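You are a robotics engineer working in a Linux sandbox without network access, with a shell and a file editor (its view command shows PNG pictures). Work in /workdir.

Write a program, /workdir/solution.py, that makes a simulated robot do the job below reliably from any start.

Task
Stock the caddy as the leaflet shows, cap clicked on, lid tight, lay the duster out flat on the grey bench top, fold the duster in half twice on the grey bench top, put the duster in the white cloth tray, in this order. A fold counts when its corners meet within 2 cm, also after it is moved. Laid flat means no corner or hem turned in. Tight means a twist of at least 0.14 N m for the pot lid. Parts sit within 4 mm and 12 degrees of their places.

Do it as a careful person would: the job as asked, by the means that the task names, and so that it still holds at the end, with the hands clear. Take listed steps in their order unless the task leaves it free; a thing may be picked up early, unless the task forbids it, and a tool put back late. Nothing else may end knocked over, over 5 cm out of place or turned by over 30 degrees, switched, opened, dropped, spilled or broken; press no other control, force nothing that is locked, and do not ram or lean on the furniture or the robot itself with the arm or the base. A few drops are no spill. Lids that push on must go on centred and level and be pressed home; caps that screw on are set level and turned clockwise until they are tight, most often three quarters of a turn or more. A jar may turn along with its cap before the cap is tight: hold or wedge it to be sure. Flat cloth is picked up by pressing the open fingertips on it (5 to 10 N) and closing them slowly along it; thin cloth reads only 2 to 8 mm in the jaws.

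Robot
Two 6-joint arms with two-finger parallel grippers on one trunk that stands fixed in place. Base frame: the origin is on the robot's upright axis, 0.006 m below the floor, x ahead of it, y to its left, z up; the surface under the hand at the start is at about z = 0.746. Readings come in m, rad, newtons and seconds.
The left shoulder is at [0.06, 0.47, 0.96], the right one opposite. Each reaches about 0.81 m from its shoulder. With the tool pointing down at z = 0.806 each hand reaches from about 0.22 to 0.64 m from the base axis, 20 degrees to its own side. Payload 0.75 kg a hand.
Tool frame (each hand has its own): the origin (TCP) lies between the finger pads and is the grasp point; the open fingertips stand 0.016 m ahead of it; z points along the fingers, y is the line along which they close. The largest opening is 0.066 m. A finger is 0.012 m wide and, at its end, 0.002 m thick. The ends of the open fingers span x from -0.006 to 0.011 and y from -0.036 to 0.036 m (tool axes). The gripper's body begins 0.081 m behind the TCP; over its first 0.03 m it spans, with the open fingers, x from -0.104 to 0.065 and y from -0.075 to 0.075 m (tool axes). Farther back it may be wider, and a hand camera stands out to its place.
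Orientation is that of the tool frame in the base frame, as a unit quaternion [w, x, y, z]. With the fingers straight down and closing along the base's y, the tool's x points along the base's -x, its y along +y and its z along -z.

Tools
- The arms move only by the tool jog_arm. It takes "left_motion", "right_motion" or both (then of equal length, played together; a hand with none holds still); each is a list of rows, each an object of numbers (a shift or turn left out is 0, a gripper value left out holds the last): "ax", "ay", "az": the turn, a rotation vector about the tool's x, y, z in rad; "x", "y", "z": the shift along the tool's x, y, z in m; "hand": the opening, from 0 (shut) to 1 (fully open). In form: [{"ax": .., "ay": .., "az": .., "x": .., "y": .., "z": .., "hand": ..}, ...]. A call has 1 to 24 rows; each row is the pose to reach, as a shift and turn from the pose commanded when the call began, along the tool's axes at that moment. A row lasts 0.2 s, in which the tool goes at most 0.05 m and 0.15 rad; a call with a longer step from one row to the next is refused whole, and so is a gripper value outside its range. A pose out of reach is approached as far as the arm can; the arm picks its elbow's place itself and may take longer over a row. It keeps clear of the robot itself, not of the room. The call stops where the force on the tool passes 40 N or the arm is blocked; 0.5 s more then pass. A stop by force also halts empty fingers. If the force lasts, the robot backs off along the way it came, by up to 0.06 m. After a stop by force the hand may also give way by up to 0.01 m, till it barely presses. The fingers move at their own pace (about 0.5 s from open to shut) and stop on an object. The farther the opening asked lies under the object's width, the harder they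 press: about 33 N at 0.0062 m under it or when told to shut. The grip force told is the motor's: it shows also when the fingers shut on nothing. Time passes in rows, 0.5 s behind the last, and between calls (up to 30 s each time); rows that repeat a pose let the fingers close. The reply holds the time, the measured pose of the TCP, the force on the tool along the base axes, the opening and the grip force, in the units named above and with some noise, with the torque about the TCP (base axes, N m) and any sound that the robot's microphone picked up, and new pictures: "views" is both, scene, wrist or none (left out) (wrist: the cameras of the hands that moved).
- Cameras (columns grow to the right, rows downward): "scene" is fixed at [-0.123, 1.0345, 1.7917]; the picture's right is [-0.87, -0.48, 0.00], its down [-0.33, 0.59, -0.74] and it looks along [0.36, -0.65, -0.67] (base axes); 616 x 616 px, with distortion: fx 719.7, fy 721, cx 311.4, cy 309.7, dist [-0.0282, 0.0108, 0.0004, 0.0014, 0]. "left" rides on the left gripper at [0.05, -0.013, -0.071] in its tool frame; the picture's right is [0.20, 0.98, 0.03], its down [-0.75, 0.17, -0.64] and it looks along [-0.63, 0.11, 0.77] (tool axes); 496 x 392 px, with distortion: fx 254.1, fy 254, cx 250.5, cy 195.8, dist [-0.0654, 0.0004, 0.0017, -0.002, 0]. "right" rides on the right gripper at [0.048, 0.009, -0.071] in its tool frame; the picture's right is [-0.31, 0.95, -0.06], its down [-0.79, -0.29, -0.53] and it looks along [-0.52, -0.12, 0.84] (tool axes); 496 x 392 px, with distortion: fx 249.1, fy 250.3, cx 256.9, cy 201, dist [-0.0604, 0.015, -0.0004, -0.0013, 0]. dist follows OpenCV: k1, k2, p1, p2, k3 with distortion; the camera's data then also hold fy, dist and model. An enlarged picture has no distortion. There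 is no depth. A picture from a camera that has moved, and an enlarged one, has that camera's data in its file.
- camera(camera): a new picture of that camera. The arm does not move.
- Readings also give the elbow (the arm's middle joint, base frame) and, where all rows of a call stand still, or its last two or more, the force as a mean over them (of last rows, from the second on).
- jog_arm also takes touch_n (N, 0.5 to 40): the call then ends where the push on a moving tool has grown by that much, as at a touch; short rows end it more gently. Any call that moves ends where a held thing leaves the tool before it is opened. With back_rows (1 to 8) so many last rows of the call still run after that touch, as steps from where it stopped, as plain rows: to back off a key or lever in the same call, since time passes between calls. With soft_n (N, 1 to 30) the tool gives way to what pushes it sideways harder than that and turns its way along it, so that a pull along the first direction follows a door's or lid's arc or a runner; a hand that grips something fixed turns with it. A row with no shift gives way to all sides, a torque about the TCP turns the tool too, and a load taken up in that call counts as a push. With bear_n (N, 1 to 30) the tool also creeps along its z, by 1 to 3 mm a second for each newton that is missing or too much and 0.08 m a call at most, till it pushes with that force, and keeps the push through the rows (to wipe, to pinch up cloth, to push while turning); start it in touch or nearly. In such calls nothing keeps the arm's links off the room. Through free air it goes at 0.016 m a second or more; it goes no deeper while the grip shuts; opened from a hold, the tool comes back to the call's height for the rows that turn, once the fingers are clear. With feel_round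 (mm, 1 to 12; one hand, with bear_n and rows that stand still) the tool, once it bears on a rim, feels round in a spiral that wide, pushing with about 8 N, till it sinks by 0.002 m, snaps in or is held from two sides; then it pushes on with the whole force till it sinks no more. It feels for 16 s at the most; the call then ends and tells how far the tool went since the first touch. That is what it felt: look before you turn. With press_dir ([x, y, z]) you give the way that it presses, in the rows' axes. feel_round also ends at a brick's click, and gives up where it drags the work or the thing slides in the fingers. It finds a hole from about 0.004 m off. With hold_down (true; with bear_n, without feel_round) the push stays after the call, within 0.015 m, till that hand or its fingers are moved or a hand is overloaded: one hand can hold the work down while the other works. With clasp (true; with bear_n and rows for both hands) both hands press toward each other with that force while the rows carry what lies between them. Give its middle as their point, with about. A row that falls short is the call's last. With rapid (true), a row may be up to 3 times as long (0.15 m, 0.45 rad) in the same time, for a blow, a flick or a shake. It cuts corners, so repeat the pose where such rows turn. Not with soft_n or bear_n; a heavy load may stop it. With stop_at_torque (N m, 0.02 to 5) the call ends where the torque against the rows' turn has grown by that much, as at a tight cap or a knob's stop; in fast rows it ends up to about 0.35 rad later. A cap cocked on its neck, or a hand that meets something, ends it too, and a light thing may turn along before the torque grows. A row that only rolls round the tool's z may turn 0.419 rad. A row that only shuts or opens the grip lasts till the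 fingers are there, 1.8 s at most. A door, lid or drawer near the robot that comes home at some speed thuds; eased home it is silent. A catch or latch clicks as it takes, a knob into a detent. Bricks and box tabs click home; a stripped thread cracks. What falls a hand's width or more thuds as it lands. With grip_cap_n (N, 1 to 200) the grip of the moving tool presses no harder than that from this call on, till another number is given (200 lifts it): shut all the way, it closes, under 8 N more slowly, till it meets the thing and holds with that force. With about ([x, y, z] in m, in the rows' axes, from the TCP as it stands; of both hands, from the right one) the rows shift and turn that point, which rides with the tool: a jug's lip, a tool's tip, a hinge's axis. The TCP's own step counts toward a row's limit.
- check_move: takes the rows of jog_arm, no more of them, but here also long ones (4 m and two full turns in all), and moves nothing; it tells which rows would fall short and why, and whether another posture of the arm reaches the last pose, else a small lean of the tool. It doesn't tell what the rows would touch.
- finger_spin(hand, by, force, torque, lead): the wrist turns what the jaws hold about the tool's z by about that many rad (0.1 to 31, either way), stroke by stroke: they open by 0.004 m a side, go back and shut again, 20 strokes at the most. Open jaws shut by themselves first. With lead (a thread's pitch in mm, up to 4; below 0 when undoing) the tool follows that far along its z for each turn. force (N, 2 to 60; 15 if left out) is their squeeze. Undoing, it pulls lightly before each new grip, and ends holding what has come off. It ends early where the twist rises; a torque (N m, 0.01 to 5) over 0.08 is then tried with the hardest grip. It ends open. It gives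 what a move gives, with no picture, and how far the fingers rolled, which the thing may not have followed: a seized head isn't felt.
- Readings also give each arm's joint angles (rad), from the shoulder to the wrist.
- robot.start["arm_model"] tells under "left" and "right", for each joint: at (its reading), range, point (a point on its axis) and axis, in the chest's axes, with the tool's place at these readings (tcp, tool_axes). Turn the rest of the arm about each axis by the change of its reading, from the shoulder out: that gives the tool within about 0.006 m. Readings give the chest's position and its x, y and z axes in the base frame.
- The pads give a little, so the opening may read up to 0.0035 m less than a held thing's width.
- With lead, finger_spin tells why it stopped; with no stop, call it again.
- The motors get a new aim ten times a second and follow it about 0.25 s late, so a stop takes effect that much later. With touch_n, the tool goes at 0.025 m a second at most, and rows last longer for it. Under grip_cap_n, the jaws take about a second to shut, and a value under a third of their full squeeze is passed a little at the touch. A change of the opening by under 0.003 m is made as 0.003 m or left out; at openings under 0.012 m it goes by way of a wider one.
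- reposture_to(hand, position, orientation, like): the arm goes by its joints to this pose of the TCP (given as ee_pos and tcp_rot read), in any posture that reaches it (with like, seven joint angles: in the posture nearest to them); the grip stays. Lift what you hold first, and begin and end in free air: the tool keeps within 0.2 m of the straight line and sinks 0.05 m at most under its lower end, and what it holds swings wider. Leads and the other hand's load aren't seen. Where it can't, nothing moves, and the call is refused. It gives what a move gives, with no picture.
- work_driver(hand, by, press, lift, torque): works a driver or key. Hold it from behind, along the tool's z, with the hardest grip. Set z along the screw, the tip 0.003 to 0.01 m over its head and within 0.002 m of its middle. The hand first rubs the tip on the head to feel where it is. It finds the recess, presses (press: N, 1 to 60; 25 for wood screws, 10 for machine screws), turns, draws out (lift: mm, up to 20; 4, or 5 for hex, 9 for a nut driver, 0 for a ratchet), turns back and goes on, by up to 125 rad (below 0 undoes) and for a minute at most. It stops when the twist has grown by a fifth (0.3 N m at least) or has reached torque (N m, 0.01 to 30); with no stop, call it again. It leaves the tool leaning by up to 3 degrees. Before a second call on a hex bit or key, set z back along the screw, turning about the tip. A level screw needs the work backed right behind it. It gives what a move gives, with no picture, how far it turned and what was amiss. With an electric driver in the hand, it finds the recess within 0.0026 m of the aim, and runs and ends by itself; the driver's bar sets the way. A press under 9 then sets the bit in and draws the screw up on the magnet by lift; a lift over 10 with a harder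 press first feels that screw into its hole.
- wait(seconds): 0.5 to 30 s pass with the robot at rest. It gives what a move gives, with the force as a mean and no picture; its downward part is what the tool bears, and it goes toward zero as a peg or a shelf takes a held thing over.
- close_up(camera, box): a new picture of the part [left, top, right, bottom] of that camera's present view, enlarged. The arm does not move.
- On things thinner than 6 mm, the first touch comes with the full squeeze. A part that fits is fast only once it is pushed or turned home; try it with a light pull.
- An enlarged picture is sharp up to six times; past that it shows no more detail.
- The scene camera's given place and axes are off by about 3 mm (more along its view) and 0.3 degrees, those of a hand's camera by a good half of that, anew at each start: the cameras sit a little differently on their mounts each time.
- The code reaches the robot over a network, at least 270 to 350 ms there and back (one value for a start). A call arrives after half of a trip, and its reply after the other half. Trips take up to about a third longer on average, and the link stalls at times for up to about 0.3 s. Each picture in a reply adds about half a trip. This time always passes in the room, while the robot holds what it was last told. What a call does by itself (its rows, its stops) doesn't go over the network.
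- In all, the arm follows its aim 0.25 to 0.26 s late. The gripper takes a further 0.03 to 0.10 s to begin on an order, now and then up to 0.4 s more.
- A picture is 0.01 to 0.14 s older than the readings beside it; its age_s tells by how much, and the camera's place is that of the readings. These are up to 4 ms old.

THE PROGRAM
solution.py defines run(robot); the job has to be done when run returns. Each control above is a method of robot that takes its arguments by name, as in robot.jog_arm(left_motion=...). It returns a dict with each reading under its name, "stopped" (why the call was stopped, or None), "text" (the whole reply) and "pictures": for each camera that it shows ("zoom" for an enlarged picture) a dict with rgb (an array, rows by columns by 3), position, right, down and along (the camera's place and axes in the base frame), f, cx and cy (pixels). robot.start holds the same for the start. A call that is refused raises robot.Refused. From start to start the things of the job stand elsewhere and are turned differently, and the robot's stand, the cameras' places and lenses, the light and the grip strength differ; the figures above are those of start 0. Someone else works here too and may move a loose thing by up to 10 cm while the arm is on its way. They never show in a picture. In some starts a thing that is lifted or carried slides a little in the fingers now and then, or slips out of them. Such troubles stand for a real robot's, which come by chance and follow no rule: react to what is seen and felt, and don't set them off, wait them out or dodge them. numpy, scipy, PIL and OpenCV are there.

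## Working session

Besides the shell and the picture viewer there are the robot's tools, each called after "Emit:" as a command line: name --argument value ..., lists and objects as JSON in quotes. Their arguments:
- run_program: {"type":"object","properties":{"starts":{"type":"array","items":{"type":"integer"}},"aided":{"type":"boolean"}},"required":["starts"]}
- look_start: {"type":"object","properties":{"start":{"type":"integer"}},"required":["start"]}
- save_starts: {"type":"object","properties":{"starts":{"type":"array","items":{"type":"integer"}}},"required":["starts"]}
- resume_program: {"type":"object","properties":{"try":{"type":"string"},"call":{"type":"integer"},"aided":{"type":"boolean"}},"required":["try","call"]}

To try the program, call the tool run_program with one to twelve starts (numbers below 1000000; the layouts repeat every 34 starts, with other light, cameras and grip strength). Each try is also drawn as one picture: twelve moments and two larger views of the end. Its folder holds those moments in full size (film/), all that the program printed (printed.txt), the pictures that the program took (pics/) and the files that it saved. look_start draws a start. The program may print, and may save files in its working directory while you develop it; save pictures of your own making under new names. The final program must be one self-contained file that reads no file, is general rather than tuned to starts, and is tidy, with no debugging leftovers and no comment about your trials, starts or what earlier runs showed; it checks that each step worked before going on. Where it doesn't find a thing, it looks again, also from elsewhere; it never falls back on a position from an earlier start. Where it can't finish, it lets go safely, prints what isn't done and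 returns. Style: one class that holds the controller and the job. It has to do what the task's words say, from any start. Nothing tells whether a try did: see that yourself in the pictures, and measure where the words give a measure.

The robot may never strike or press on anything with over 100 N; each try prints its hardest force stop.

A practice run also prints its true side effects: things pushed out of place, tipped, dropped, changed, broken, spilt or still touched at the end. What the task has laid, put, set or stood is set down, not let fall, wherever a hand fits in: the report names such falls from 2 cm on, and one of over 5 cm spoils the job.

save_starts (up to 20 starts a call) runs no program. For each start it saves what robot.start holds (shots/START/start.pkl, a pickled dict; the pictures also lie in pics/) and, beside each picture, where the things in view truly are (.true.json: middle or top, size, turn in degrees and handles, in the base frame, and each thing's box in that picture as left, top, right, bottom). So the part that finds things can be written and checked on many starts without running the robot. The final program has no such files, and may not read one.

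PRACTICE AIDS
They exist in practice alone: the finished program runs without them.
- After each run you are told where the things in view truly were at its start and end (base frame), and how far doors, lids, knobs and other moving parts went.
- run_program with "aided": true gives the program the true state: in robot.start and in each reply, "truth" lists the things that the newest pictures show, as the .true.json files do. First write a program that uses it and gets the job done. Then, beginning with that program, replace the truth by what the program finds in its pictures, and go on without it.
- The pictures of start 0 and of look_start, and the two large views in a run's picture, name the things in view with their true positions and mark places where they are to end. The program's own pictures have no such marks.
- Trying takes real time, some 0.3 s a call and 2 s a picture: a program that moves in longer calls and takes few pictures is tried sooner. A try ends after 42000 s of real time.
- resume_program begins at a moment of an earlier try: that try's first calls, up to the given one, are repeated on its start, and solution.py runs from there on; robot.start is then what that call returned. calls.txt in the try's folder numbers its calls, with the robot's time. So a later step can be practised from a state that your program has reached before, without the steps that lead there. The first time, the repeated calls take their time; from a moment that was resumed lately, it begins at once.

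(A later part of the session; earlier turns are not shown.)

View /workdir/tmp/o.png

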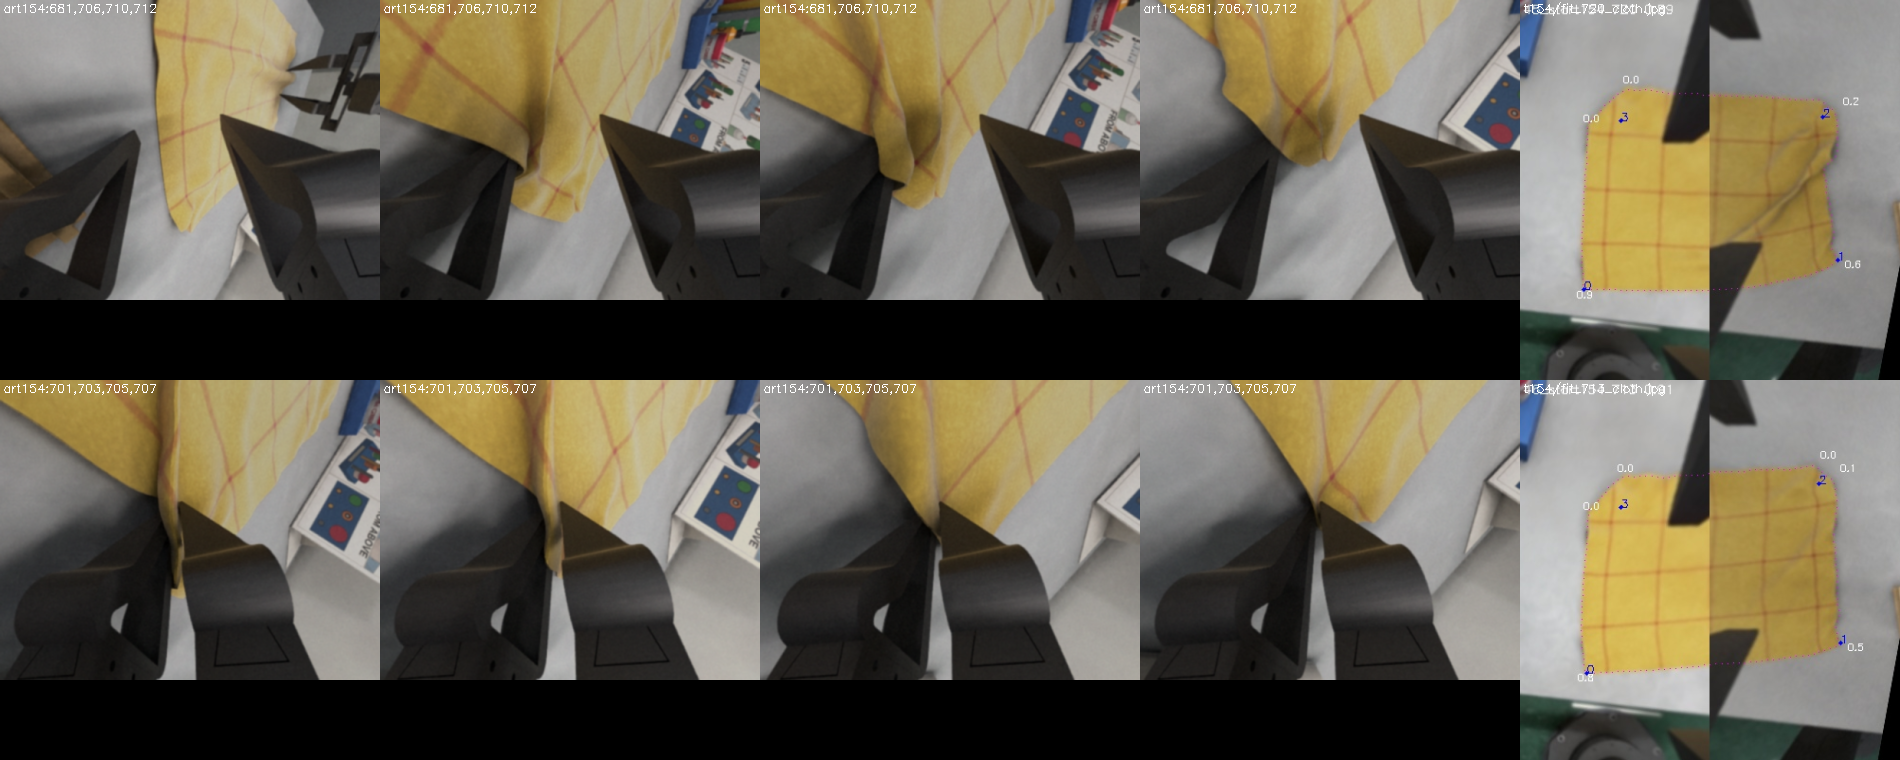

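```bash
cd /workdir && export PYTHONPATH=$PYTHONPATH:. && cat > tmp/tuck2.py <<'E'
import glob,re,sys,numpy as np,collections
def short(o):
    o=np.array(o,float)[:,:2];d=lambda a,b:np.linalg.norm(o[a%4]-o[b%4]);nom=[357,272,357,272]
    s=[nom[i]-d(i,i+1) for i in range(4)];dg=[449-d(i,i+2) for i in range(4)]
    return s,dg
for d in sorted(sum((glob.glob(f'runs/{g}') for g in sys.argv[1:]),[])):
    try:T=open(d+'/notes.txt').read().split('\n')
    except: continue
    out=[];prev=None;held=None;hems=[];grips=[]
    for l in T:
        m=re.search(r'(\[\[.*?\]\])',l)
        if '] hem ' in l: hems.append([float(x) for x in re.findall(r'-?\d+\.\d*(?:e-?\d+)?',l.split('hem')[1])])
        if '] grips ' in l: grips.append(([float(x) for x in re.findall(r'-?\d+\.\d*',l.split('grips')[1])],l.endswith('True')))
        if '] cloth area' in l and m:
            o=np.array(eval(m[1]));a=float(l.split('area')[1].split()[0])
            if held is not None and grips and prev is not None:
                g=np.array(grips[-1][0][:4]).reshape(2,2)*1000;e=[np.linalg.norm(prev[:,:2]-p,axis=1) for p in g]
                H=sorted(hems,reverse=True);h=H[len(grips)-1] if len(grips)<=len(H) else H[0]
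                out.append(f"{''.join(f'{x.argmin()}'+('*' if x.min()>17 else '') for x in e)}({h[3]:.1f},{h[6]:.1f}){'' if len(grips)==1 else f'#{len(grips)}:{H[0][0]-h[0]:.1f}'}>{a*100:.0f}".replace('0.','.'))
            prev=o;held=None;hems=[];grips=[]
        if 'SNAP hanging' in l and m: held=1
    if len(out)>=4: print(d[5:],' '.join(out[:14]))
E
python tmp/tuck2.py '117_*' '126_*' '129_*' '133_*' '140_*'
```

```text
117_start69 01*(.7,.1)>83 2*3(.8,.9)>87 01(.3,.7)>95 23(.9,.3)>96 01*(.9,.1)>78 01*(.7,.4)>82 01*(.9,.3)>90
117_start81 01(.7,.0)>99 3*1*(.7,.8)>50 10(.8,.7)>51 10(.9,.7)>50 10(.6,.6)>100 10(.8,.8)>100
117_start84 01(.8,.2)#3:.9>87 01(.8,.8)>98 23(.9,.8)>98 23*(.0,.7)#3:1.6>39
126_start104 01(.8,.0)>76 01(.8,.4)>95 01(.8,.8)>96 01(.9,.8)>96
129_start127 01(.8,.1)>85 01(.8,.2)#2:1.3>92 30(.8,.8)>102 23(.8,.9)>101
129_start134 0*1(.8,.2)>84 0*1(.6,.8)>93 23(.9,.9)>98 01(.8,.9)>100 01(.8,.9)>100
129_start137 01(.6,.1)>86 2*3(.9,.8)#2:1.0>76 0*1*(.5,.1)>79 0*1(.8,.4)>88 2*3*(.0,.0)>81 0*1(.8,.3)>88 0*1(.8,.6)>88 0*1(.6,.8)>90 12(.8,.8)>82 12(.7,.9)>99 01(.5,.6)>97 12(.8,.9)>89 01(.8,.6)#2:.1>98 12(.8,.8)>100
133_start138 01(.7,.1)>84 30(.8,.8)>101 12(.9,.8)>101 01(.9,.9)>100 23(.8,.8)>101 30(.7,.9)>100 30(.9,.6)>100 23(.8,.4)>98 23(.6,.8)#2:.2>95 23(.5,.8)#2:1.7>94 01*(.9,.0)#2:1.6>94 2*3(.7,.7)>98 23(.2,.8)#2:.8>97 01*(.8,.0)#2:2.5>97
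133_start139 01(.8,.1)>84 2*3*(.8,.7)>87 01(.7,.5)>100 01(.9,.7)#2:.1>100 01(.9,.9)#2:.5>100 23*(.9,.3)#2:1.4>99 01(.9,.5)>100 01(.7,.8)#2:.0>101
133_start140 0*1(.6,.0)>84 2*3(.9,.9)>92 01(.8,.8)>96 23(.8,.8)>99
133_start143 30(.8,.9)>100 23(.9,.8)>87 23(.8,.8)>92 01*(.7,.7)#2:.3>101
133_start147 01(.6,.2)>88 01(.9,.7)#2:.2>98 23(.9,.9)>100 12(.9,.8)#2:.1>100 23(.8,.9)>100 01(.8,.8)>99
140_start150 01(.5,.4)>77 01(.7,.2)>81 30(.8,.8)>100 30(.8,.7)#2:.6>98 23(.6,.8)>97 23(.3,.8)#2:1.1>98 30(.8,.9)>100 30(.8,.9)>99 01(.9,.4)>100 23(.6,.7)>97 01*(.9,.0)#2:1.4>96 01(.8,.2)#2:1.2>98 01(.9,.5)#2:.8>102
140_start154 01(.2,.2)>90 01(.9,.7)#2:1.2>96 12*(.8,.6)#2:1.0>97 2*3(.4,.9)#3:2.5>87 30(.9,.9)>98 01(.6,.8)>99 01(.8,.7)#2:1.0>98 01(.9,.7)>98 01(.9,.7)>98 12*(.8,.1)>88 01(.8,.3)>90 01(.9,.6)>97 2*3*(.1,.0)>90 01*(.9,.0)>93
```

```bash
cd /workdir && export PYTHONPATH=$PYTHONPATH:. && cat > tmp/t9.py <<'E'
from dev.util import *
import re
D=[]
for d in sorted(sum((glob.glob(f'runs/{g}') for g in ('126_*','129_*','133_*','140_*')),[])):
    T=open(d+'/notes.txt').read().split('\n');seen=set();V_=None
    for l in T:
        if '] grips' in l:
            n=int(l[1:l.index(' ')])
            if n in seen: continue
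            seen.add(n)
            if l.endswith('False') and os.path.exists(f'{d}/state_{n}_seen.pkl'):
                j=Dev.__new__(Dev);j.__dict__.update(pickle.load(open(f'{d}/state_{n}_seen.pkl','rb')))
                if j.hangs>9: continue
                V_=V_ or views(d[5:]);vs=[load(V_[k]) for k in (n-1,n)];g=level_grid(flat(j.place['duster'][:3,3])+j.level*UP,.3,.0015);rim=rim_of(np.maximum(j.cloth_chart(vs,g+.002*UP),0),g)
                p=np.array([float(x) for x in re.findall(r'-?\d+\.\d*',l.split('grips')[1])][:4]).reshape(2,2);C=rim_corners(rim);cs=[min(C,key=lambda c:length(c[0][:2]-x)) for x in p]
                D.append((d,n,rim,cs));print(d[5:],j.hangs,j.pulls,l,round(ring_area(rim)/DUSTER_AREA,2),j.site[:2,3],{k:round(distance_to(k,j.place[k],np.array([c[0] for c in cs])).min()*1e3) for k in ('leaflet','caddy')})
pickle.dump(D,open('tmp/unreach.pkl','wb'))
E
python tmp/t9.py; grep -n "^PLATFORM\|^SHOULDER" src/10_head.py
```

```text
126_start102 2 0 [496 968.3] grips -1 [ 0.28 -0.16] [ 0.62 -0.12] [0, 1] False 0.98 [ 0.42 -0.01] {'leaflet': 182, 'caddy': 493}
126_start106 0 3 [401 753.2] grips -1 [ 0.39 -0.29] [ 0.62 -0.15] [0, 0] False 0.86 [ 0.46 -0.1 ] {'leaflet': 196, 'caddy': 417}
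126_start106 3 2 [496 928.7] grips 1 [ 0.56 -0.24] [0.57 0.03] [3, 0] False 0.44 [ 0.46 -0.1 ] {'leaflet': 56, 'caddy': 232}
126_start106 3 3 [505 947.1] grips -1 [ 0.39 -0.18] [ 0.58 -0.21] [0, 4] False 0.52 [ 0.46 -0.1 ] {'leaflet': 263, 'caddy': 430}
126_start109 3 2 [577 1057.2] grips -1 [ 0.34 -0.28] [ 0.59 -0.23] [0, 3] False 0.29 [ 0.46 -0.08] {'leaflet': 123, 'caddy': 448}
126_start109 3 3 [586 1073.1] grips -1 [ 0.34 -0.28] [ 0.58 -0.23] [0, 4] False 0.29 [ 0.46 -0.08] {'leaflet': 131, 'caddy': 456}
126_start110 1 0 [629 1178.3] grips -1 [0.5  0.01] [ 0.25 -0.06] [0, 5] False 0.86 [ 0.44 -0.17] {'leaflet': 114, 'caddy': 104}
126_start110 1 1 [639 1201.3] grips -1 [0.47 0.01] [ 0.23 -0.1 ] [0, 0] False 0.83 [ 0.44 -0.17] {'leaflet': 145, 'caddy': 116}
126_start110 1 2 [649 1224.0] grips 1 [ 0.6  -0.27] [ 0.42 -0.  ] [17, 0] False 0.82 [ 0.44 -0.17] {'leaflet': 137, 'caddy': 154}
126_start110 1 3 [659 1247.4] grips -1 [0.49 0.03] [ 0.24 -0.06] [0, 3] False 0.91 [ 0.44 -0.17] {'leaflet': 126, 'caddy': 86}
126_start110 2 0 [684 1294.6] grips 1 [ 0.61 -0.3 ] [0.5  0.03] [15, 0] False 0.99 [ 0.44 -0.17] {'leaflet': 121, 'caddy': 82}
126_start112 1 3 [499 964.5] grips -1 [ 0.53 -0.06] [ 0.35 -0.03] [0, 3] False 0.32 [ 0.42 -0.01] {'leaflet': 153, 'caddy': 297}
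129_start126 1 0 [453 836.8] grips -1 [ 0.28 -0.21] [ 0.55 -0.19] [0, 4] False 0.93 [ 0.42 -0.02] {'leaflet': 240, 'caddy': 488}
129_start127 1 0 [445 830.3] grips -1 [0.49 0.13] [0.22 0.08] [5, 0] False 0.86 [ 0.44 -0.07] {'leaflet': 182, 'caddy': 137}
129_start129 1 0 [448 847.6] grips -1 [0.54 0.16] [0.28 0.2 ] [4, 0] False 0.89 [0.42 0.02] {'leaflet': 141, 'caddy': 156}
129_start135 1 0 [489 923.7] grips -1 [0.53 0.16] [0.28 0.18] [5, 0] False 0.88 [0.42 0.01] {'leaflet': 142, 'caddy': 155}
129_start137 1 0 [455 826.9] grips -1 [0.53 0.21] [0.27 0.2 ] [6, 0] False 0.86 [0.42 0.04] {'leaflet': 113, 'caddy': 50}
133_start138 2 0 [563 1035.1] grips -1 [0.59 0.12] [0.24 0.15] [2, 0] False 1.02 [ 0.41 -0.02] {'leaflet': 65, 'caddy': 99}
133_start138 2 1 [572 1053.0] grips -1 [ 0.22 -0.13] [ 0.57 -0.15] [0, 4] False 1.0 [ 0.41 -0.02] {'leaflet': 154, 'caddy': 363}
133_start138 8 0 [779 1441.3] grips -1 [ 0.27 -0.2 ] [ 0.53 -0.19] [0, 4] False 0.99 [ 0.41 -0.02] {'leaflet': 213, 'caddy': 413}
133_start138 9 0 [809 1498.1] grips -1 [ 0.27 -0.19] [ 0.53 -0.2 ] [0, 4] False 0.96 [ 0.41 -0.02] {'leaflet': 218, 'caddy': 419}
133_start139 3 0 [523 979.2] grips -1 [ 0.28 -0.23] [ 0.55 -0.24] [0, 5] False 1.02 [ 0.42 -0.05] {'leaflet': 316, 'caddy': 509}
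133_start139 4 0 [553 1038.5] grips -1 [ 0.28 -0.22] [ 0.55 -0.23] [0, 5] False 1.01 [ 0.42 -0.05] {'leaflet': 309, 'caddy': 502}
133_start139 5 0 [583 1097.8] grips -1 [ 0.28 -0.23] [ 0.55 -0.23] [0, 5] False 1.01 [ 0.42 -0.05] {'leaflet': 306, 'caddy': 499}
133_start139 7 0 [643 1216.4] grips -1 [ 0.28 -0.22] [ 0.55 -0.23] [0, 5] False 1.01 [ 0.42 -0.05] {'leaflet': 306, 'caddy': 499}
133_start143 3 0 [526 1053.1] grips -1 [ 0.27 -0.23] [ 0.53 -0.19] [0, 4] False 0.93 [ 0.44 -0.08] {'leaflet': 144, 'caddy': 376}
133_start147 1 0 [481 922.6] grips -1 [0.53 0.2 ] [0.27 0.22] [4, 0] False 0.89 [0.41 0.05] {'leaflet': 99, 'caddy': 90}
133_start147 3 0 [537 1029.5] grips -1 [0.53 0.23] [0.27 0.23] [5, 0] False 1.0 [0.41 0.05] {'leaflet': 105, 'caddy': 69}
133_start167 1 0 [501 958.6] grips -1 [0.53 0.21] [0.27 0.25] [5, 0] False 0.87 [0.44 0.1 ] {'leaflet': 148, 'caddy': 224}
140_start148 2 0 [458 844.4] grips -1 [0.51 0.22] [0.25 0.18] [6, 0] False 0.98 [0.42 0.04] {'leaflet': 144, 'caddy': 124}
140_start149 1 0 [445 822.1] grips -1 [0.5  0.19] [0.22 0.2 ] [5, 0] False 0.9 [0.41 0.07] {'leaflet': 155, 'caddy': 159}
140_start150 3 0 [861 1538.6] grips -1 [0.6  0.15] [0.25 0.15] [4, 0] False 1.01 [0.42 0.02] {'leaflet': 32, 'caddy': 131}
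140_start150 5 0 [921 1652.5] grips -1 [ 0.29 -0.15] [ 0.56 -0.15] [0, 4] False 0.98 [0.42 0.02] {'leaflet': 176, 'caddy': 426}
140_start154 1 0 [468 875.3] grips -1 [0.6  0.18] [0.34 0.22] [1, 0] False 0.91 [0.47 0.04] {'leaflet': 145, 'caddy': 113}
140_start154 2 0 [492 919.6] grips -1 [0.61 0.18] [0.35 0.22] [1, 0] False 0.97 [0.47 0.04] {'leaflet': 133, 'caddy': 109}
140_start154 3 0 [524 983.2] grips -1 [0.65 0.07] [0.31 0.16] [0, 0] False 0.98 [0.47 0.04] {'leaflet': 88, 'caddy': 208}
140_start154 3 1 [533 1001.6] grips -1 [0.64 0.08] [0.3  0.13] [0, 1] False 0.94 [0.47 0.04] {'leaflet': 97, 'caddy': 205}
140_start154 3 2 [542 1020.5] grips -1 [0.63 0.08] [0.28 0.11] [0, 2] False 0.93 [0.47 0.04] {'leaflet': 110, 'caddy': 201}
140_start154 6 0 [638 1217.1] grips -1 [0.62 0.19] [0.35 0.23] [1, 0] False 1.0 [0.47 0.04] {'leaflet': 129, 'caddy': 98}
21:SHOULDER = {"left": np.array([0.06, 0.47, 0.96]), "right": np.array([0.06, -0.47, 0.96])}
31:PLATFORM_EDGE, PLATFORM_TOP = 0.172, 0.885
```

```bash
cd /workdir && wc -l src/*.py && cat src/70_cloth.py | sed -n 1,420p
```

```text
   313 src/10_head.py
   476 src/20_vision.py
   196 src/30_control.py
   109 src/35_plan.py
   253 src/40_look.py
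   196 src/50_find.py
   561 src/60_stock.py
   946 src/70_cloth.py
   130 src/90_job.py
  3180 total

    # ------------------------------------------------------------ room for the duster

    def towed(self, name, shift):
        """Where the caddy comes to stand when it is towed by the can or the pot's lid; it swings in behind them."""
        hitch, caddy = self.seat(name)[:3, 3], self.place["caddy"]
        swerve = wrap(bearing(shift) - bearing(hitch - caddy[:3, 3])) * (1 - np.exp(-length(shift) / 0.14))
        return shifted(hinge(about_z(swerve), hitch) @ caddy, shift)

    def towing(self, name, shift):
        """How to tow the caddy by the can or the pot's lid: (tool pose, opening) or None."""
        hand, here, skip = self.stocker, self.place["caddy"], (name, SEATS[name][0])
        holds = [self.best_hold(hand, (name, grip_of(TOW_AT[name], lean)), skip) for lean in LEANS]
        self.move_caddy(self.towed(name, shift))
        options = [(ease + later - 0.5 * np.arccos(-tool[2, 2]), tool, width) for ease, tool, width in filter(None, holds)
                   for later in [self.ease(hand, shifted(tool, shift), width, skip)] if later is not None
                   and joint_room(self.posture(hand, shifted(tool, shift + TOW_LAG * unit(shift)))) > -0.06
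                   and np.abs(self.posture(hand, tool) - self.posture(hand, shifted(tool, shift))).max() < 1.3]
        self.move_caddy(here)
        return max(options, key=lambda option: option[0])[1:] if options else None

    def tow_caddy(self, name, shift, tool, width):
        hand, before = self.stocker, self.seat(name)[:3, 3]
        if self.caddy_home is None:
            self.caddy_home = self.place["caddy"]
        self.travel(hand, self.posture(hand, shifted(tool, 0.085 * UP)), width)
        self.track_caddy(self.look(hand, self.caddy_corners()))
        tool = shifted(tool, self.seat(name)[:3, 3] - before)
        self.approach(hand, tool, (0.01, 0.0))
        self.close_on(hand, name, self.seat(name))
        self.held[hand] = None
        self.lost["caddy"] = self.place["caddy"][:3, 3]
        self.slide(hand, shifted(tool, shift + TOW_LAG * unit(shift)), 0.01, touching=True)
        self.note('towed', name, shift, (self.tool(hand) - shifted(tool, shift))[:3, 3] * 1000, self.force(hand))  #D
        self.move_caddy(self.towed(name, shift))
        self.slide(hand, self.tool(hand), touching=True)
        self.set_jaws(hand, width)
        self.slide(hand, self.within_reach(hand, self.tool(hand)[:3, :3], self.tips(hand)[:3, 3] + 0.09 * UP, True))
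        self.refind_caddy()
        del self.lost["caddy"]
        self.note('   now', self.place["caddy"][:3, 3], [(n, self.true(n)['centre'][2], self.true(n)['tilt'], self.true(n)['yaw']) for n in ('can', 'oil', 'cap', 'lid', 'pot', 'caddy') if self.true(n)])  #D

    def tows(self, room=0.03):
        """The tows that leave the caddy some room from the bench's edges and the other things: (part to hold, shift)."""
        others = set(self.place) - {"caddy", "duster", *self.seated}
        hitches = ["can"] * ("can" in self.seated) + ["lid"] * bool(self.lid_turn)

        def gaps(caddy):
            edge = even_ring(self.caddy_corners(caddy)[:4], 0.02)
            return np.array([self.bench_margin(edge).min(), *(distance_to(thing, self.place[thing], edge).min() for thing in others)])

        least = np.clip(gaps(self.place["caddy"]) - 0.005, 0.008, room)
        for name, way in itertools.product(hitches, np.arange(-5, 6) * 0.15):
            for far in np.arange(0.04, 0.33, 0.03):
                shift = far * np.sign(HOLES[SEATS[name][0]][0]) * heading(bearing(self.place["caddy"][:, 0]) + way)
                if (gaps(self.towed(name, shift)) < least).any():
                    break
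                yield name, shift

    def tow_toward(self, astray, room=0.03):
        """Tow the caddy to where it is least astray, if that is much better than where it stands."""
        tows = sorted((tow for tow in self.tows(room) if astray(self.towed(*tow)) < astray(self.place["caddy"]) - 0.02),
                      key=lambda tow: astray(self.towed(*tow)))
        tow = next(((*tow, *towing) for tow in tows[:20] for towing in [self.towing(*tow)] if towing), None)
        if tow:
            self.tow_caddy(*tow)

    def draw_near(self, name):
        """Tow the caddy so that a part's seat comes into easier reach."""
        spot = carry(inverse(self.place["caddy"]), self.seat(name)[:3, 3])
        self.tow_toward(lambda caddy: abs(length(flat(carry(caddy, spot) - SHOULDER[self.stocker])) - 0.6))

    def choose_site(self, tows):
        """Choose where the duster is to lie flat; gives the tow that makes room for it there, or None."""
        sites = np.array([pose(about_z(yaw), spot) for yaw in np.arange(-3, 4) * 0.1
                          for spot in level_grid(np.array([0.44, -0.02, self.level]), 0.15, 0.015).reshape(-1, 3)
                          if abs(spot[0] - 0.44) < 0.07])

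        def placed(points):
            return np.vstack(points) @ sites[:, :3, :3].transpose(0, 2, 1) + sites[:, None, :3, 3] + 0.003 * UP

        def crowding(name, frame, points, enough):
            gaps = distance_to(name, frame, points.reshape(-1, 3)).reshape(len(sites), -1).min(1)
            return np.maximum(enough - gaps, 0) ** 2 + 4 * np.maximum(0.025 - gaps, 0) ** 2

        rims = placed([even_ring(box_corners(size)[:4], 0.0447) + 0.02 * (size[0] > size[1]) * EX
                       for size in (DUSTER_SIZE, DUSTER_SIZE[[1, 0, 2]], 0.4 * DUSTER_SIZE)])
        laid = placed([even_ring(box_corners(DUSTER_SIZE + 0.016 * EX)[:4], 0.024) - 0.014 * EX])
        fingers, wrists = (placed([(x, SENSE[hand] * y, 0) for x in (-0.09, -0.035, 0.02, 0.075) for hand in HANDS]) for y in (0.215, 0.25))
        reach = length(flat(placed([(0.11, -0.145 * SENSE[hand], 0) for hand in HANDS]) - list(SHOULDER.values()))).max(1)
        crowded = (sum(weight * crowding(name, self.place[name], points, enough)
                       for weight, points, enough in ((0.6, rims, 0.06), (0.6, fingers, 0.06), (5, laid, 0.025))
                       for name in ("tray", "rest", "leaflet") if name in self.place)
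                   + 2 * np.maximum(0.035 - self.bench_margin(rims).min(1), 0) ** 2 + 0.5 * np.maximum(reach - 0.58, 0) ** 2
                   + 3 * np.maximum(0.265 - rims[..., 0].min(1), 0) ** 2)
        options = []
        for name, shift in [("can", np.zeros(3)), *tows]:
            caddy = self.towed(name, shift)
            total = crowded + 0.6 * crowding("caddy", caddy, rims, 0.11) + 0.6 * crowding("caddy", caddy, wrists, 0.1)
            cost = 0.0004 * shift.any() + 0.002 * length(shift) + 0.001 * length(caddy[:3, 0] - self.place["caddy"][:3, 0])
            options.append((total.min() + cost, name, shift, sites[total.argmin()]))
        for cost, name, shift, self.site in sorted(options, key=lambda option: option[0]):
            self.note('site', cost * 1e3, shift, self.site[:3, 3], bearing(self.site[:, 0]))  #D
            if not shift.any():
                return None
            towing = self.towing(name, shift)
            if towing:
                return name, shift, *towing

    def clear_site(self):
        """Choose where the duster is to be spread, and draw the caddy aside while it is in the way."""
        self.park(self.caddy_corners())
        self.find_tray()
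        for left in range(3, -1, -1):
            tow = self.choose_site(self.tows() if left else ())
            if not tow:
                return
            self.tow_caddy(*tow)

    def return_caddy(self):
        """Draw the caddy back to where it stood before it was towed."""
        if self.caddy_home is not None:
            home = self.caddy_corners(self.caddy_home)
            self.refind_caddy()
            for _ in range(3):
                self.tow_toward(lambda caddy: length(self.caddy_corners(caddy) - home).mean(), 0.019)

    # ------------------------------------------------------------ handling cloth

    def cloth_chart(self, views, grid):
        """For places on the bench: 1 where the duster shows, -1 where a view shows bare ground, else 0."""
        cloth, bare = 0.0, 0.0
        for view in views:
            share, (_, saturation, value) = tint(view, "cloth").copy(), cv2.split(view["hsv"])
            for name in {"rest", "oil", "rod", "brush"} & set(self.place):
                hull = cv2.convexHull(project(view, self.extent(name, margin=0.004)).clip(-9999, 9999).astype(np.int32))
                cv2.fillConvexPoly(share, hull * (np.abs(hull).max() < 9999), 0)
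            pixels, printed = project(view, grid), self.on_leaflet(view, grid.reshape(-1, 3)).reshape(grid.shape[:-1])
            cloth = np.maximum(cloth, sample(share, pixels) * ~printed)
            bare = np.maximum(bare, sample(cv2.erode(ramp(value, 0.64, 0.76) * ramp(saturation, 0.28, 0.18), np.ones((3, 3))), pixels))
        return cloth * (self.bench_margin(grid) > -0.04) * (1 - bare) - bare

    def see_duster(self):
        """The duster's rim on the bench, as both hands' cameras see it from above; each sees what the other's fingers hide."""
        for half in (0.3, 0.45, 0.45, 0.3):
            centre, goals = flat(self.place["duster"][:3, 3]) + self.level * UP, {}
            apart = 0.125 if self.hangs and not self.pulls else 0.08
            for hand, aside in zip(HANDS, centre + [(-0.135, apart, 0.0), (0.015, -apart, 0.0)]):
                q = self.outlook(hand, aside, 0.4, SENSE[hand] * np.pi / 2 - bearing(aside - SHOULDER[hand]))
                goals[hand] = self.resting_posture(hand) if q is None else q
            self.go(goals, dict.fromkeys(HANDS, OPENING))
            views, grid = [self.look(hand) for hand in HANDS], level_grid(centre, half, 0.0015)
            rim = rim_of(np.maximum(self.cloth_chart(views, grid + 0.002 * UP), 0), grid)
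            if rim is not None:
                self.place["duster"] = pose(self.place["duster"][:3, :3], (rim.min(0) + rim.max(0)) / 2)
                if length(self.place["duster"][:3, 3] - centre) < 0.08:
                    self.cloth_note(views, rim)  #D
                    return rim
        raise RuntimeError("the duster was not found")

    def tips(self, hand):
        """The pose of the fingertips."""
        return self.tool(hand) @ pose(np.eye(3), TIPS)

    def next_posture(self, hand, tips, last):
        """The posture a step from the last that has the fingertips at a pose, turned from it as little as the joints allow."""
        def misfit(q):
            return six_of(inverse(tips) @ self.tool(hand, q) @ pose(np.eye(3), TIPS)) * np.repeat([1.0, 100.0], 3)

        q, last = self.posture(hand, tips @ pose(np.eye(3), -TIPS)), np.clip(last, *SWEEP_RANGE)
        low, high = np.clip([last - 0.3, last + 0.3], *SWEEP_RANGE)
        return q if ((low < q) & (q < high)).all() else least_squares(misfit, last, bounds=(low, high), ftol=1e-4).x

    def joint_rows(self, rows):
        """The joint paths that take the fingertips through rows of stances."""
        paths = {hand: [] for hand in rows[0]}
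        for stances, (hand, path) in itertools.product(rows, paths.items()):
            path.append(self.next_posture(hand, stances[hand], [self.q[hand], *path][-1]))
        return paths

    def sweep_rows(self, stops, step):
        """The stances, row by row, that take the fingertips of one or both hands in step through some poses."""
        stops = [{hand: self.tips(hand) for hand in stops[0]}, *stops]
        moves = np.array([[six_of(inverse(a[hand]) @ b[hand]) for hand in a] for a, b in zip(stops, stops[1:])])
        rows = np.r_[0, np.cumsum(np.maximum(length(moves[..., :3]) / 0.12, length(moves[..., 3:]) / step).max(1) + 1e-6)]
        parts = np.interp(self.eased(rows[-1]) * rows[-1], rows, range(len(rows)))
        return [{hand: between(stops[i][hand], stops[i + 1][hand], part - i) for hand in stops[0]}
                for part in parts for i in [min(int(part), len(moves) - 1)]]

    def sweep(self, stops, step=0.02, widths=None, touching=True):
        self.follow(self.joint_rows(self.sweep_rows(stops, step)), widths, touching)

    def stances(self, hand, spot, ways, moves=(), width=0.05):
        """Poses of fingertips that stand level round a spot, close along one of some ways and can make some moves.

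        Gives (merit, the pose and those that it moves to), the best first.
        """
        options = []
        for way, flip, lean in itertools.product(np.atleast_2d(ways), (-1, 1), np.arange(-6, 7) * 0.14):
            path = [move @ pose(pointing_down(bearing(way) + flip * np.pi / 2, lean), spot) for move in (np.eye(4), *moves)]
            tools = [tips @ pose(np.eye(3), -TIPS) for tips in path]
            eases = list(itertools.takewhile(lambda ease: ease is not None, (self.ease(hand, tool, width, ()) for tool in tools)))
            if len(eases) == len(tools) and np.abs(np.diff([self.posture(hand, tool) for tool in tools], axis=0)).max(initial=0) < 2.6:
                options.append((np.mean(eases) - 0.6 * abs(lean) - 0.3 * SENSE[hand] * path[0][1, 0], path))
        return sorted(options, key=lambda option: -option[0])

    def postures(self, stances):
        return {hand: self.posture(hand, tips @ pose(np.eye(3), -TIPS)) for hand, tips in stances.items()}

    def pair_up(self, options):
        """The best stances of both hands that keep them apart: (merit, poses) or None."""
        for pair in sorted(itertools.product(*options.values()), key=lambda pair: -pair[0][0] - pair[1][0])[:400]:
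            stops = [dict(zip(options, stop)) for stop in zip(pair[0][1], pair[1][1])]
            if all(self.hand_gap(self.postures(stop)) > 0.025 for stop in stops):
                return pair[0][0] + pair[1][0], stops[0]
        return None

    def press(self, rows, widths, force):
        """Take the fingertips through rows of stances and openings while they bear on the bench."""
        aims = {hand: self.lead(hand, path) + [self.strain(hand, q, force * ramp(i, -1, 1)) for i, q in enumerate(path)]
                for hand, path in self.joint_rows(rows).items()}
        self.play(aims, dict.fromkeys(aims, widths))

    def stroke(self, stances, widths, force, outward=None):
        """Move the fingertips along the cloth: both alike, or the outward one while the other stays."""
        self.press([self.raised(stances, 0.0, outward, width / 2) for width in widths], widths, force)

    def holds_cloth(self, hand):
        return 0.00125 < self.width(hand) < 0.02 and self.now[hand + "_grasp_force"] > 1.2

    def check_hold(self, hands):
        if not all(map(self.holds_cloth, hands)):
            raise RuntimeError("the duster slipped out of the fingers")

    @staticmethod
    def raised(stances, height, moves=None, part=1.0):
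        return {hand: shifted(tips, height * UP + part * (moves or {}).get(hand, 0.0)) for hand, tips in stances.items()}

    def standby(self, hand):
        """A posture that leaves the site to the other arm."""
        return self.resting_posture(hand, away_from=carry(self.site, box_corners((0.3, 0.36, 0.3))))

    def hover_over(self, stances, width, beside=False):
        """Go to some poses of the fingertips; a hand that goes alone sends the other away, unless it is to work beside it."""
        goals = {hand: self.posture(hand, self.within_reach(hand, tips[:3, :3], tips[:3, 3])) for hand, tips in stances.items()}
        goals.update({hand: self.standby(hand) for hand in HANDS if hand not in stances and not beside})
        self.go(goals, dict.fromkeys(stances, width))

    def take_aim(self, stances, rim):
        """Come over some stances and correct them by how each hand's own camera sees the duster's rim."""
        self.hover_over(self.raised(stances, 0.03, {hand: tips[:3, 2] for hand, tips in stances.items()}, -0.1), OPENING)
        edges, aimed = [(rim[::2] + 0.002 * UP, unit(np.roll(rim, -3, 0) - np.roll(rim, 3, 0))[::2], "cloth")], {}
        for hand, tips in stances.items():
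            view = self.look(hand)
            frame = fit_pose([view], lambda eye: edges, np.eye(4), [0, 0, 0, 0.004, 0.004, 0], (0.016, 0.012, 0.008))[0]
            grid = level_grid(tips[:3, 3], 0.012, 0.003)
            self.note('aim', hand, frame[:2, 3] * 1000, sample(tint(view, "cloth"), project(view, grid)).mean()); self.draw(view, lambda eye: edges, frame, 'aim')  #D
            if sample(tint(view, "cloth"), project(view, grid)).mean() < 0.3:
                raise RuntimeError("the duster is not where it was")
            aimed[hand] = frame @ tips
        return aimed

    def touch_down(self, stances, width, height=0.016):
        self.sweep([self.raised(stances, height)], 0.025, dict.fromkeys(stances, width), False)
        self.sweep([self.raised(stances, 0.002)], 0.008)

    def gather(self, stances, width, force, outward=None):
        """Shut the fingertips along the cloth: from both sides, or from outward to a finger that stays."""
        widths = np.r_[width, np.linspace(width, 0, 8)]
        self.stroke(stances, widths, force, outward)
        if max(map(self.width, stances)) > 0.012:
            self.press([stances] * 2, 0.0, force)
        self.press([self.raised(stances, 0.004)] * 2, 0.0, 0.0)
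        for hand in stances: self.note('pinch', hand, width, force, self.width(hand), self.force(hand), (self.tips(hand) - stances[hand])[:3, 3] * 1000, stances[hand][:2, 3] * 1000, 'lean', np.arccos(-stances[hand][2, 2]))  #D

    def pinch(self, stances, width, force, outward):
        """Take hold of flat cloth; a hand that gets too little tries again, harder and with its inner finger farther in.

        Gives the stances in which the hands end, and the widest opening that it took.
        """
        empty = stances
        for more, firm in ((0.0, 0.00205), (1.5, 0.00195), (3.0, 0.0)):
            self.touch_down(self.raised(empty, 0.0, outward, width / 2), width)
            self.gather(empty, width, force + more, outward)
            stances = {**stances, **empty}
            empty = {hand: tips for hand, tips in empty.items() if not firm < self.width(hand) < 0.02}
            if not (empty and firm):
                break
            self.stroke(empty, np.linspace(0, width, 5), 2.0, outward)
            wider = min(0.011, OPENING - width)
            empty = self.raised(empty, 0.0, {hand: way + unit(way) for hand, way in outward.items()}, -0.55 * wider)
            width += wider
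        self.check_hold(stances)
        return stances, width

    def rub(self, stances, frame, goal, width, force):
        """Draw and turn the fingertips, and the cloth under them, along the bench as a frame goes to a goal."""
        step = six_of(inverse(frame) @ goal)
        parts = np.r_[0, 0, self.eased(max(length(step[3:]) / 0.014, length(step[:3]) / 0.09))]
        self.touch_down(stances, width)
        self.press([{hand: between(frame, goal, part) @ inverse(frame) @ tips for hand, tips in stances.items()}
                    for part in parts], width, force)
        self.sweep([self.raised({hand: self.tips(hand) for hand in stances}, 0.07)], touching=False)

    # ------------------------------------------------------------ spreading

    def site_corner(self, hand, side, inset=0.0):
        """A corner of the site: side is -1 for the near edge and 1 for the far one."""
        return carry(self.site, (DUSTER_SIZE / 2 - inset) * [side, -SENSE[hand], 0])

    def loose_side(self):
        """The side of the site where the duster has been stretched least."""
        return -self.hem[2] if self.hem else -1

    def draw_corner(self, rim, jobs, pinned=False):
        """Of some jobs, each a point of the rim and a goal, do the longest: slide that corner of the duster there.

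        If it is to be pinned, the other hand holds its far end down meanwhile.
        """
        options = []
        for share, (index, goal), hand in itertools.product((1.0, 0.6, 0.3), jobs, HANDS):
            if share < 1 and any(length(option[3]) > 0.04 for option in options):
                break
            inward = unit(rim[index - 15] + rim[(index + 15) % len(rim)] - 2 * rim[index])
            spot = rim[index] + 0.014 * inward
            move = share * (goal - spot)
            options += [(merit + 10 * length(move) + (length(move) > 0.04) - 0.5 * abs(path[0][:3, 1] @ inward), hand, path[0], move)
                        for merit, path in self.stances(hand, spot, ANY_WAY, [pose(np.eye(3), part * move) for part in (0.5, 1.0)])]
        if not options:
            raise RuntimeError("the duster is out of reach")
        _, hand, tips, move = max(options, key=lambda option: option[0] - pinned * 0.4 * np.sign(SENSE[option[1]] * option[3][1]))
        self.note('PULL', hand, tips[:2, 3], move[:2], pinned)  #D
        self.pulls += 1
        self.take_aim({hand: tips}, rim)
        self.place["duster"] = shifted(self.place["duster"], move / 2)
        end = rim[(rim @ move).argmin()]
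        pair = pinned and SENSE[hand] * move[1] < 0 and self.pair_up({hand: [(0.0, [tips])], OTHER[hand]: self.stances(
            OTHER[hand], end + 0.02 * unit(rim.mean(0) - end), ANY_WAY)})
        if pair:
            pin = {OTHER[hand]: pair[1][OTHER[hand]]}
            self.hover_over(self.raised(pair[1], 0.07), 0.012)
            self.touch_down(pair[1], 0.012)
            self.press([pin] * 3, 0.012, 7.0)
        self.rub({hand: tips}, tips, shifted(tips, move), 0.012, 3.0)
        if pair:
            self.sweep([self.raised(pin, 0.07)], touching=False)

    def pull_out(self, rim):
        """Draw an end of a heap's loose side toward its corner of the site, and farther if the heap has not opened."""
        inset = 0.035 - 0.02 * np.clip(self.pulls - 1, 0, 2) * EY
        side = self.loose_side() * (-1) ** (self.pulls // 4)
        self.draw_corner(rim, [((rim @ self.site[:3, :3] @ [side, -0.6 * SENSE[hand], 0]).argmax(), self.site_corner(hand, side, inset))
                               for hand in HANDS], self.pulls > 2 and ring_area(rim) < 0.6 * DUSTER_AREA)

    @staticmethod
    def corner_hold(hand, tips, outward, way, hanging, twist=0.0):
        """The orientation of a hand that has pinched a corner along its diagonal, as the duster lies (0) or hangs (1).

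        The hem leads along a way.  A twist above zero tightens the hem, one below zero the duster's side.
        """
        aside = -SENSE[hand] * np.sign(way[0]) * np.cross(UP, way)
        diagonal = unit((1 - twist) * way + (1 + twist) * aside)
        return (turn((hanging * np.pi / 2 + max(twist, 0.0)) * np.cross(way, UP))
                @ turn(hanging * np.pi / 2 * np.cross(UP, diagonal)) @ swing(outward, diagonal) @ tips[:3, :3])

    def hems(self, rim):
        """Pairs of corners that may end a hem, the likeliest first.

        A heap is best taken by its near side, and a duster that has been spread by its best hem, if it can be
        the one that hung lowest.  The more pulls have been in vain, the less is asked of a pair, and chance
        keeps a vain choice from lasting.
        """
        options, spread = [], 1.0 if self.hangs else ramp(ring_area(rim) / DUSTER_AREA, 0.62, 0.8)
        vain, widths = max(self.pulls - (1 if self.hangs else 3), 0), DUSTER_SIZE[:2]
        for first, second in itertools.permutations(rim_corners(rim), 2):
            apart, inward = length(second[0] - first[0]), unit(np.cross(UP, second[0] - first[0]))
            ahead = inward @ self.site[:3, 0]
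            beyond = -((rim - first[0]) @ inward).min()
            bent = length(np.linspace(first[0], second[0], 20)[:, None] - rim).min(1).mean()
            as_hem = (first[3] + second[3] + 1.5 * np.exp(-((apart + 0.005 - widths) / 0.022) ** 2).max() - 60 * bent
                      - 0.8 * self.repeats * (ahead * self.loose_side() > 0.7)
                      - 0.25 * ahead * self.loose_side() + 0.3 * (1 if apart > 0.31 else min(ahead, 0))
                      + self.random.normal(0, min(0.08 * self.hangs, 0.6)))
            score = spread * as_hem + (1 - spread) * (2 * ahead + 1.5 * ramp(apart, 0.22, 0.27) - 1) - 25 * beyond
            if (widths.min() - 0.045 - 0.03 * min(vain, 3) < apart < 0.37 + 0.05 * vain and beyond < 0.06 + 0.02 * vain
                    and score > 0.9 - 0.2 * self.pulls - vain):
                options.append((score, first, second))
                self.note('hem', score, first[0][:2], first[3], second[0][:2], second[3])  #D
        return [option[1:] for option in sorted(options, key=lambda option: -option[0])]

    def hem_grips(self, rim, first, second):
        """How to take a hem by its corners: stances, the ways to the tips and the side of the site for it; or None."""
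        inward, options, outward = unit(np.cross(UP, second[0] - first[0])), {}, {}
        side, apart = 1 if inward @ self.site[:3, 0] < -0.5 else -1, length(first[0] - second[0])
        for hand, (tip, *edges, square) in zip(HANDS[::-side], [(first[0], first[2], first[1], first[3]), second]):
            for hem, flank in [(unit(first[0] + second[0] - 2 * tip), inward), edges][int(square >= 0.4):]:
                outward[hand] = -unit(hem + flank)
                spots = tip + 0.002 * (hem - flank) - np.outer(np.arange(0.0255, 0.052, 0.0028), outward[hand])
                depths = np.minimum(ring_depth(rim, spots), ring_depth(rim, spots - 0.02 * outward[hand])).clip(max=0.012)
                if depths.max() > 0.008:
                    break
            spot = spots[depths.argmax()] - 0.0325 * outward[hand]
            goal = carry(self.hem_line(side, DUSTER_SIZE[int(apart < 0.31)]), [-0.015 * side, -SENSE[hand] * (apart / 2 - 0.03), 0])
            options[hand] = self.stances(hand, spot, outward[hand], [pose(np.eye(3), 0.03 * outward[hand])] + [
                shifted(hinge(self.corner_hold(hand, np.eye(4), outward[hand], side * self.site[:3, 0], hanging), spot),
                        goal - spot + hanging * 0.2 * (UP - side * self.site[:3, 0])) for hanging in (1, 0)])
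        pair = self.pair_up(options)
        self.note('grips', side, first[0][:2], second[0][:2], [len(s) for s in options.values()], bool(pair))  #D
        return pair and (pair[1], outward, side)

    def reach_hem(self, rim):
        """How to take the best hem in reach; or None, after a pull that brings one into reach or into sight."""
        hems = self.hems(rim)[:3]
        for corners in hems:
            grips = self.hem_grips(rim, *corners)
            if grips:
                return grips
        for near, far in (sorted((corner[0] for corner in corners), key=lambda tip: tip[0]) for corners in hems):
            if far[0] - near[0] > 0.15 and self.pulls < 2:
                return self.draw_corner(rim, [(length(rim - near).argmin(), near + 0.075 * unit((rim.mean(0) - near) * EY))])
```

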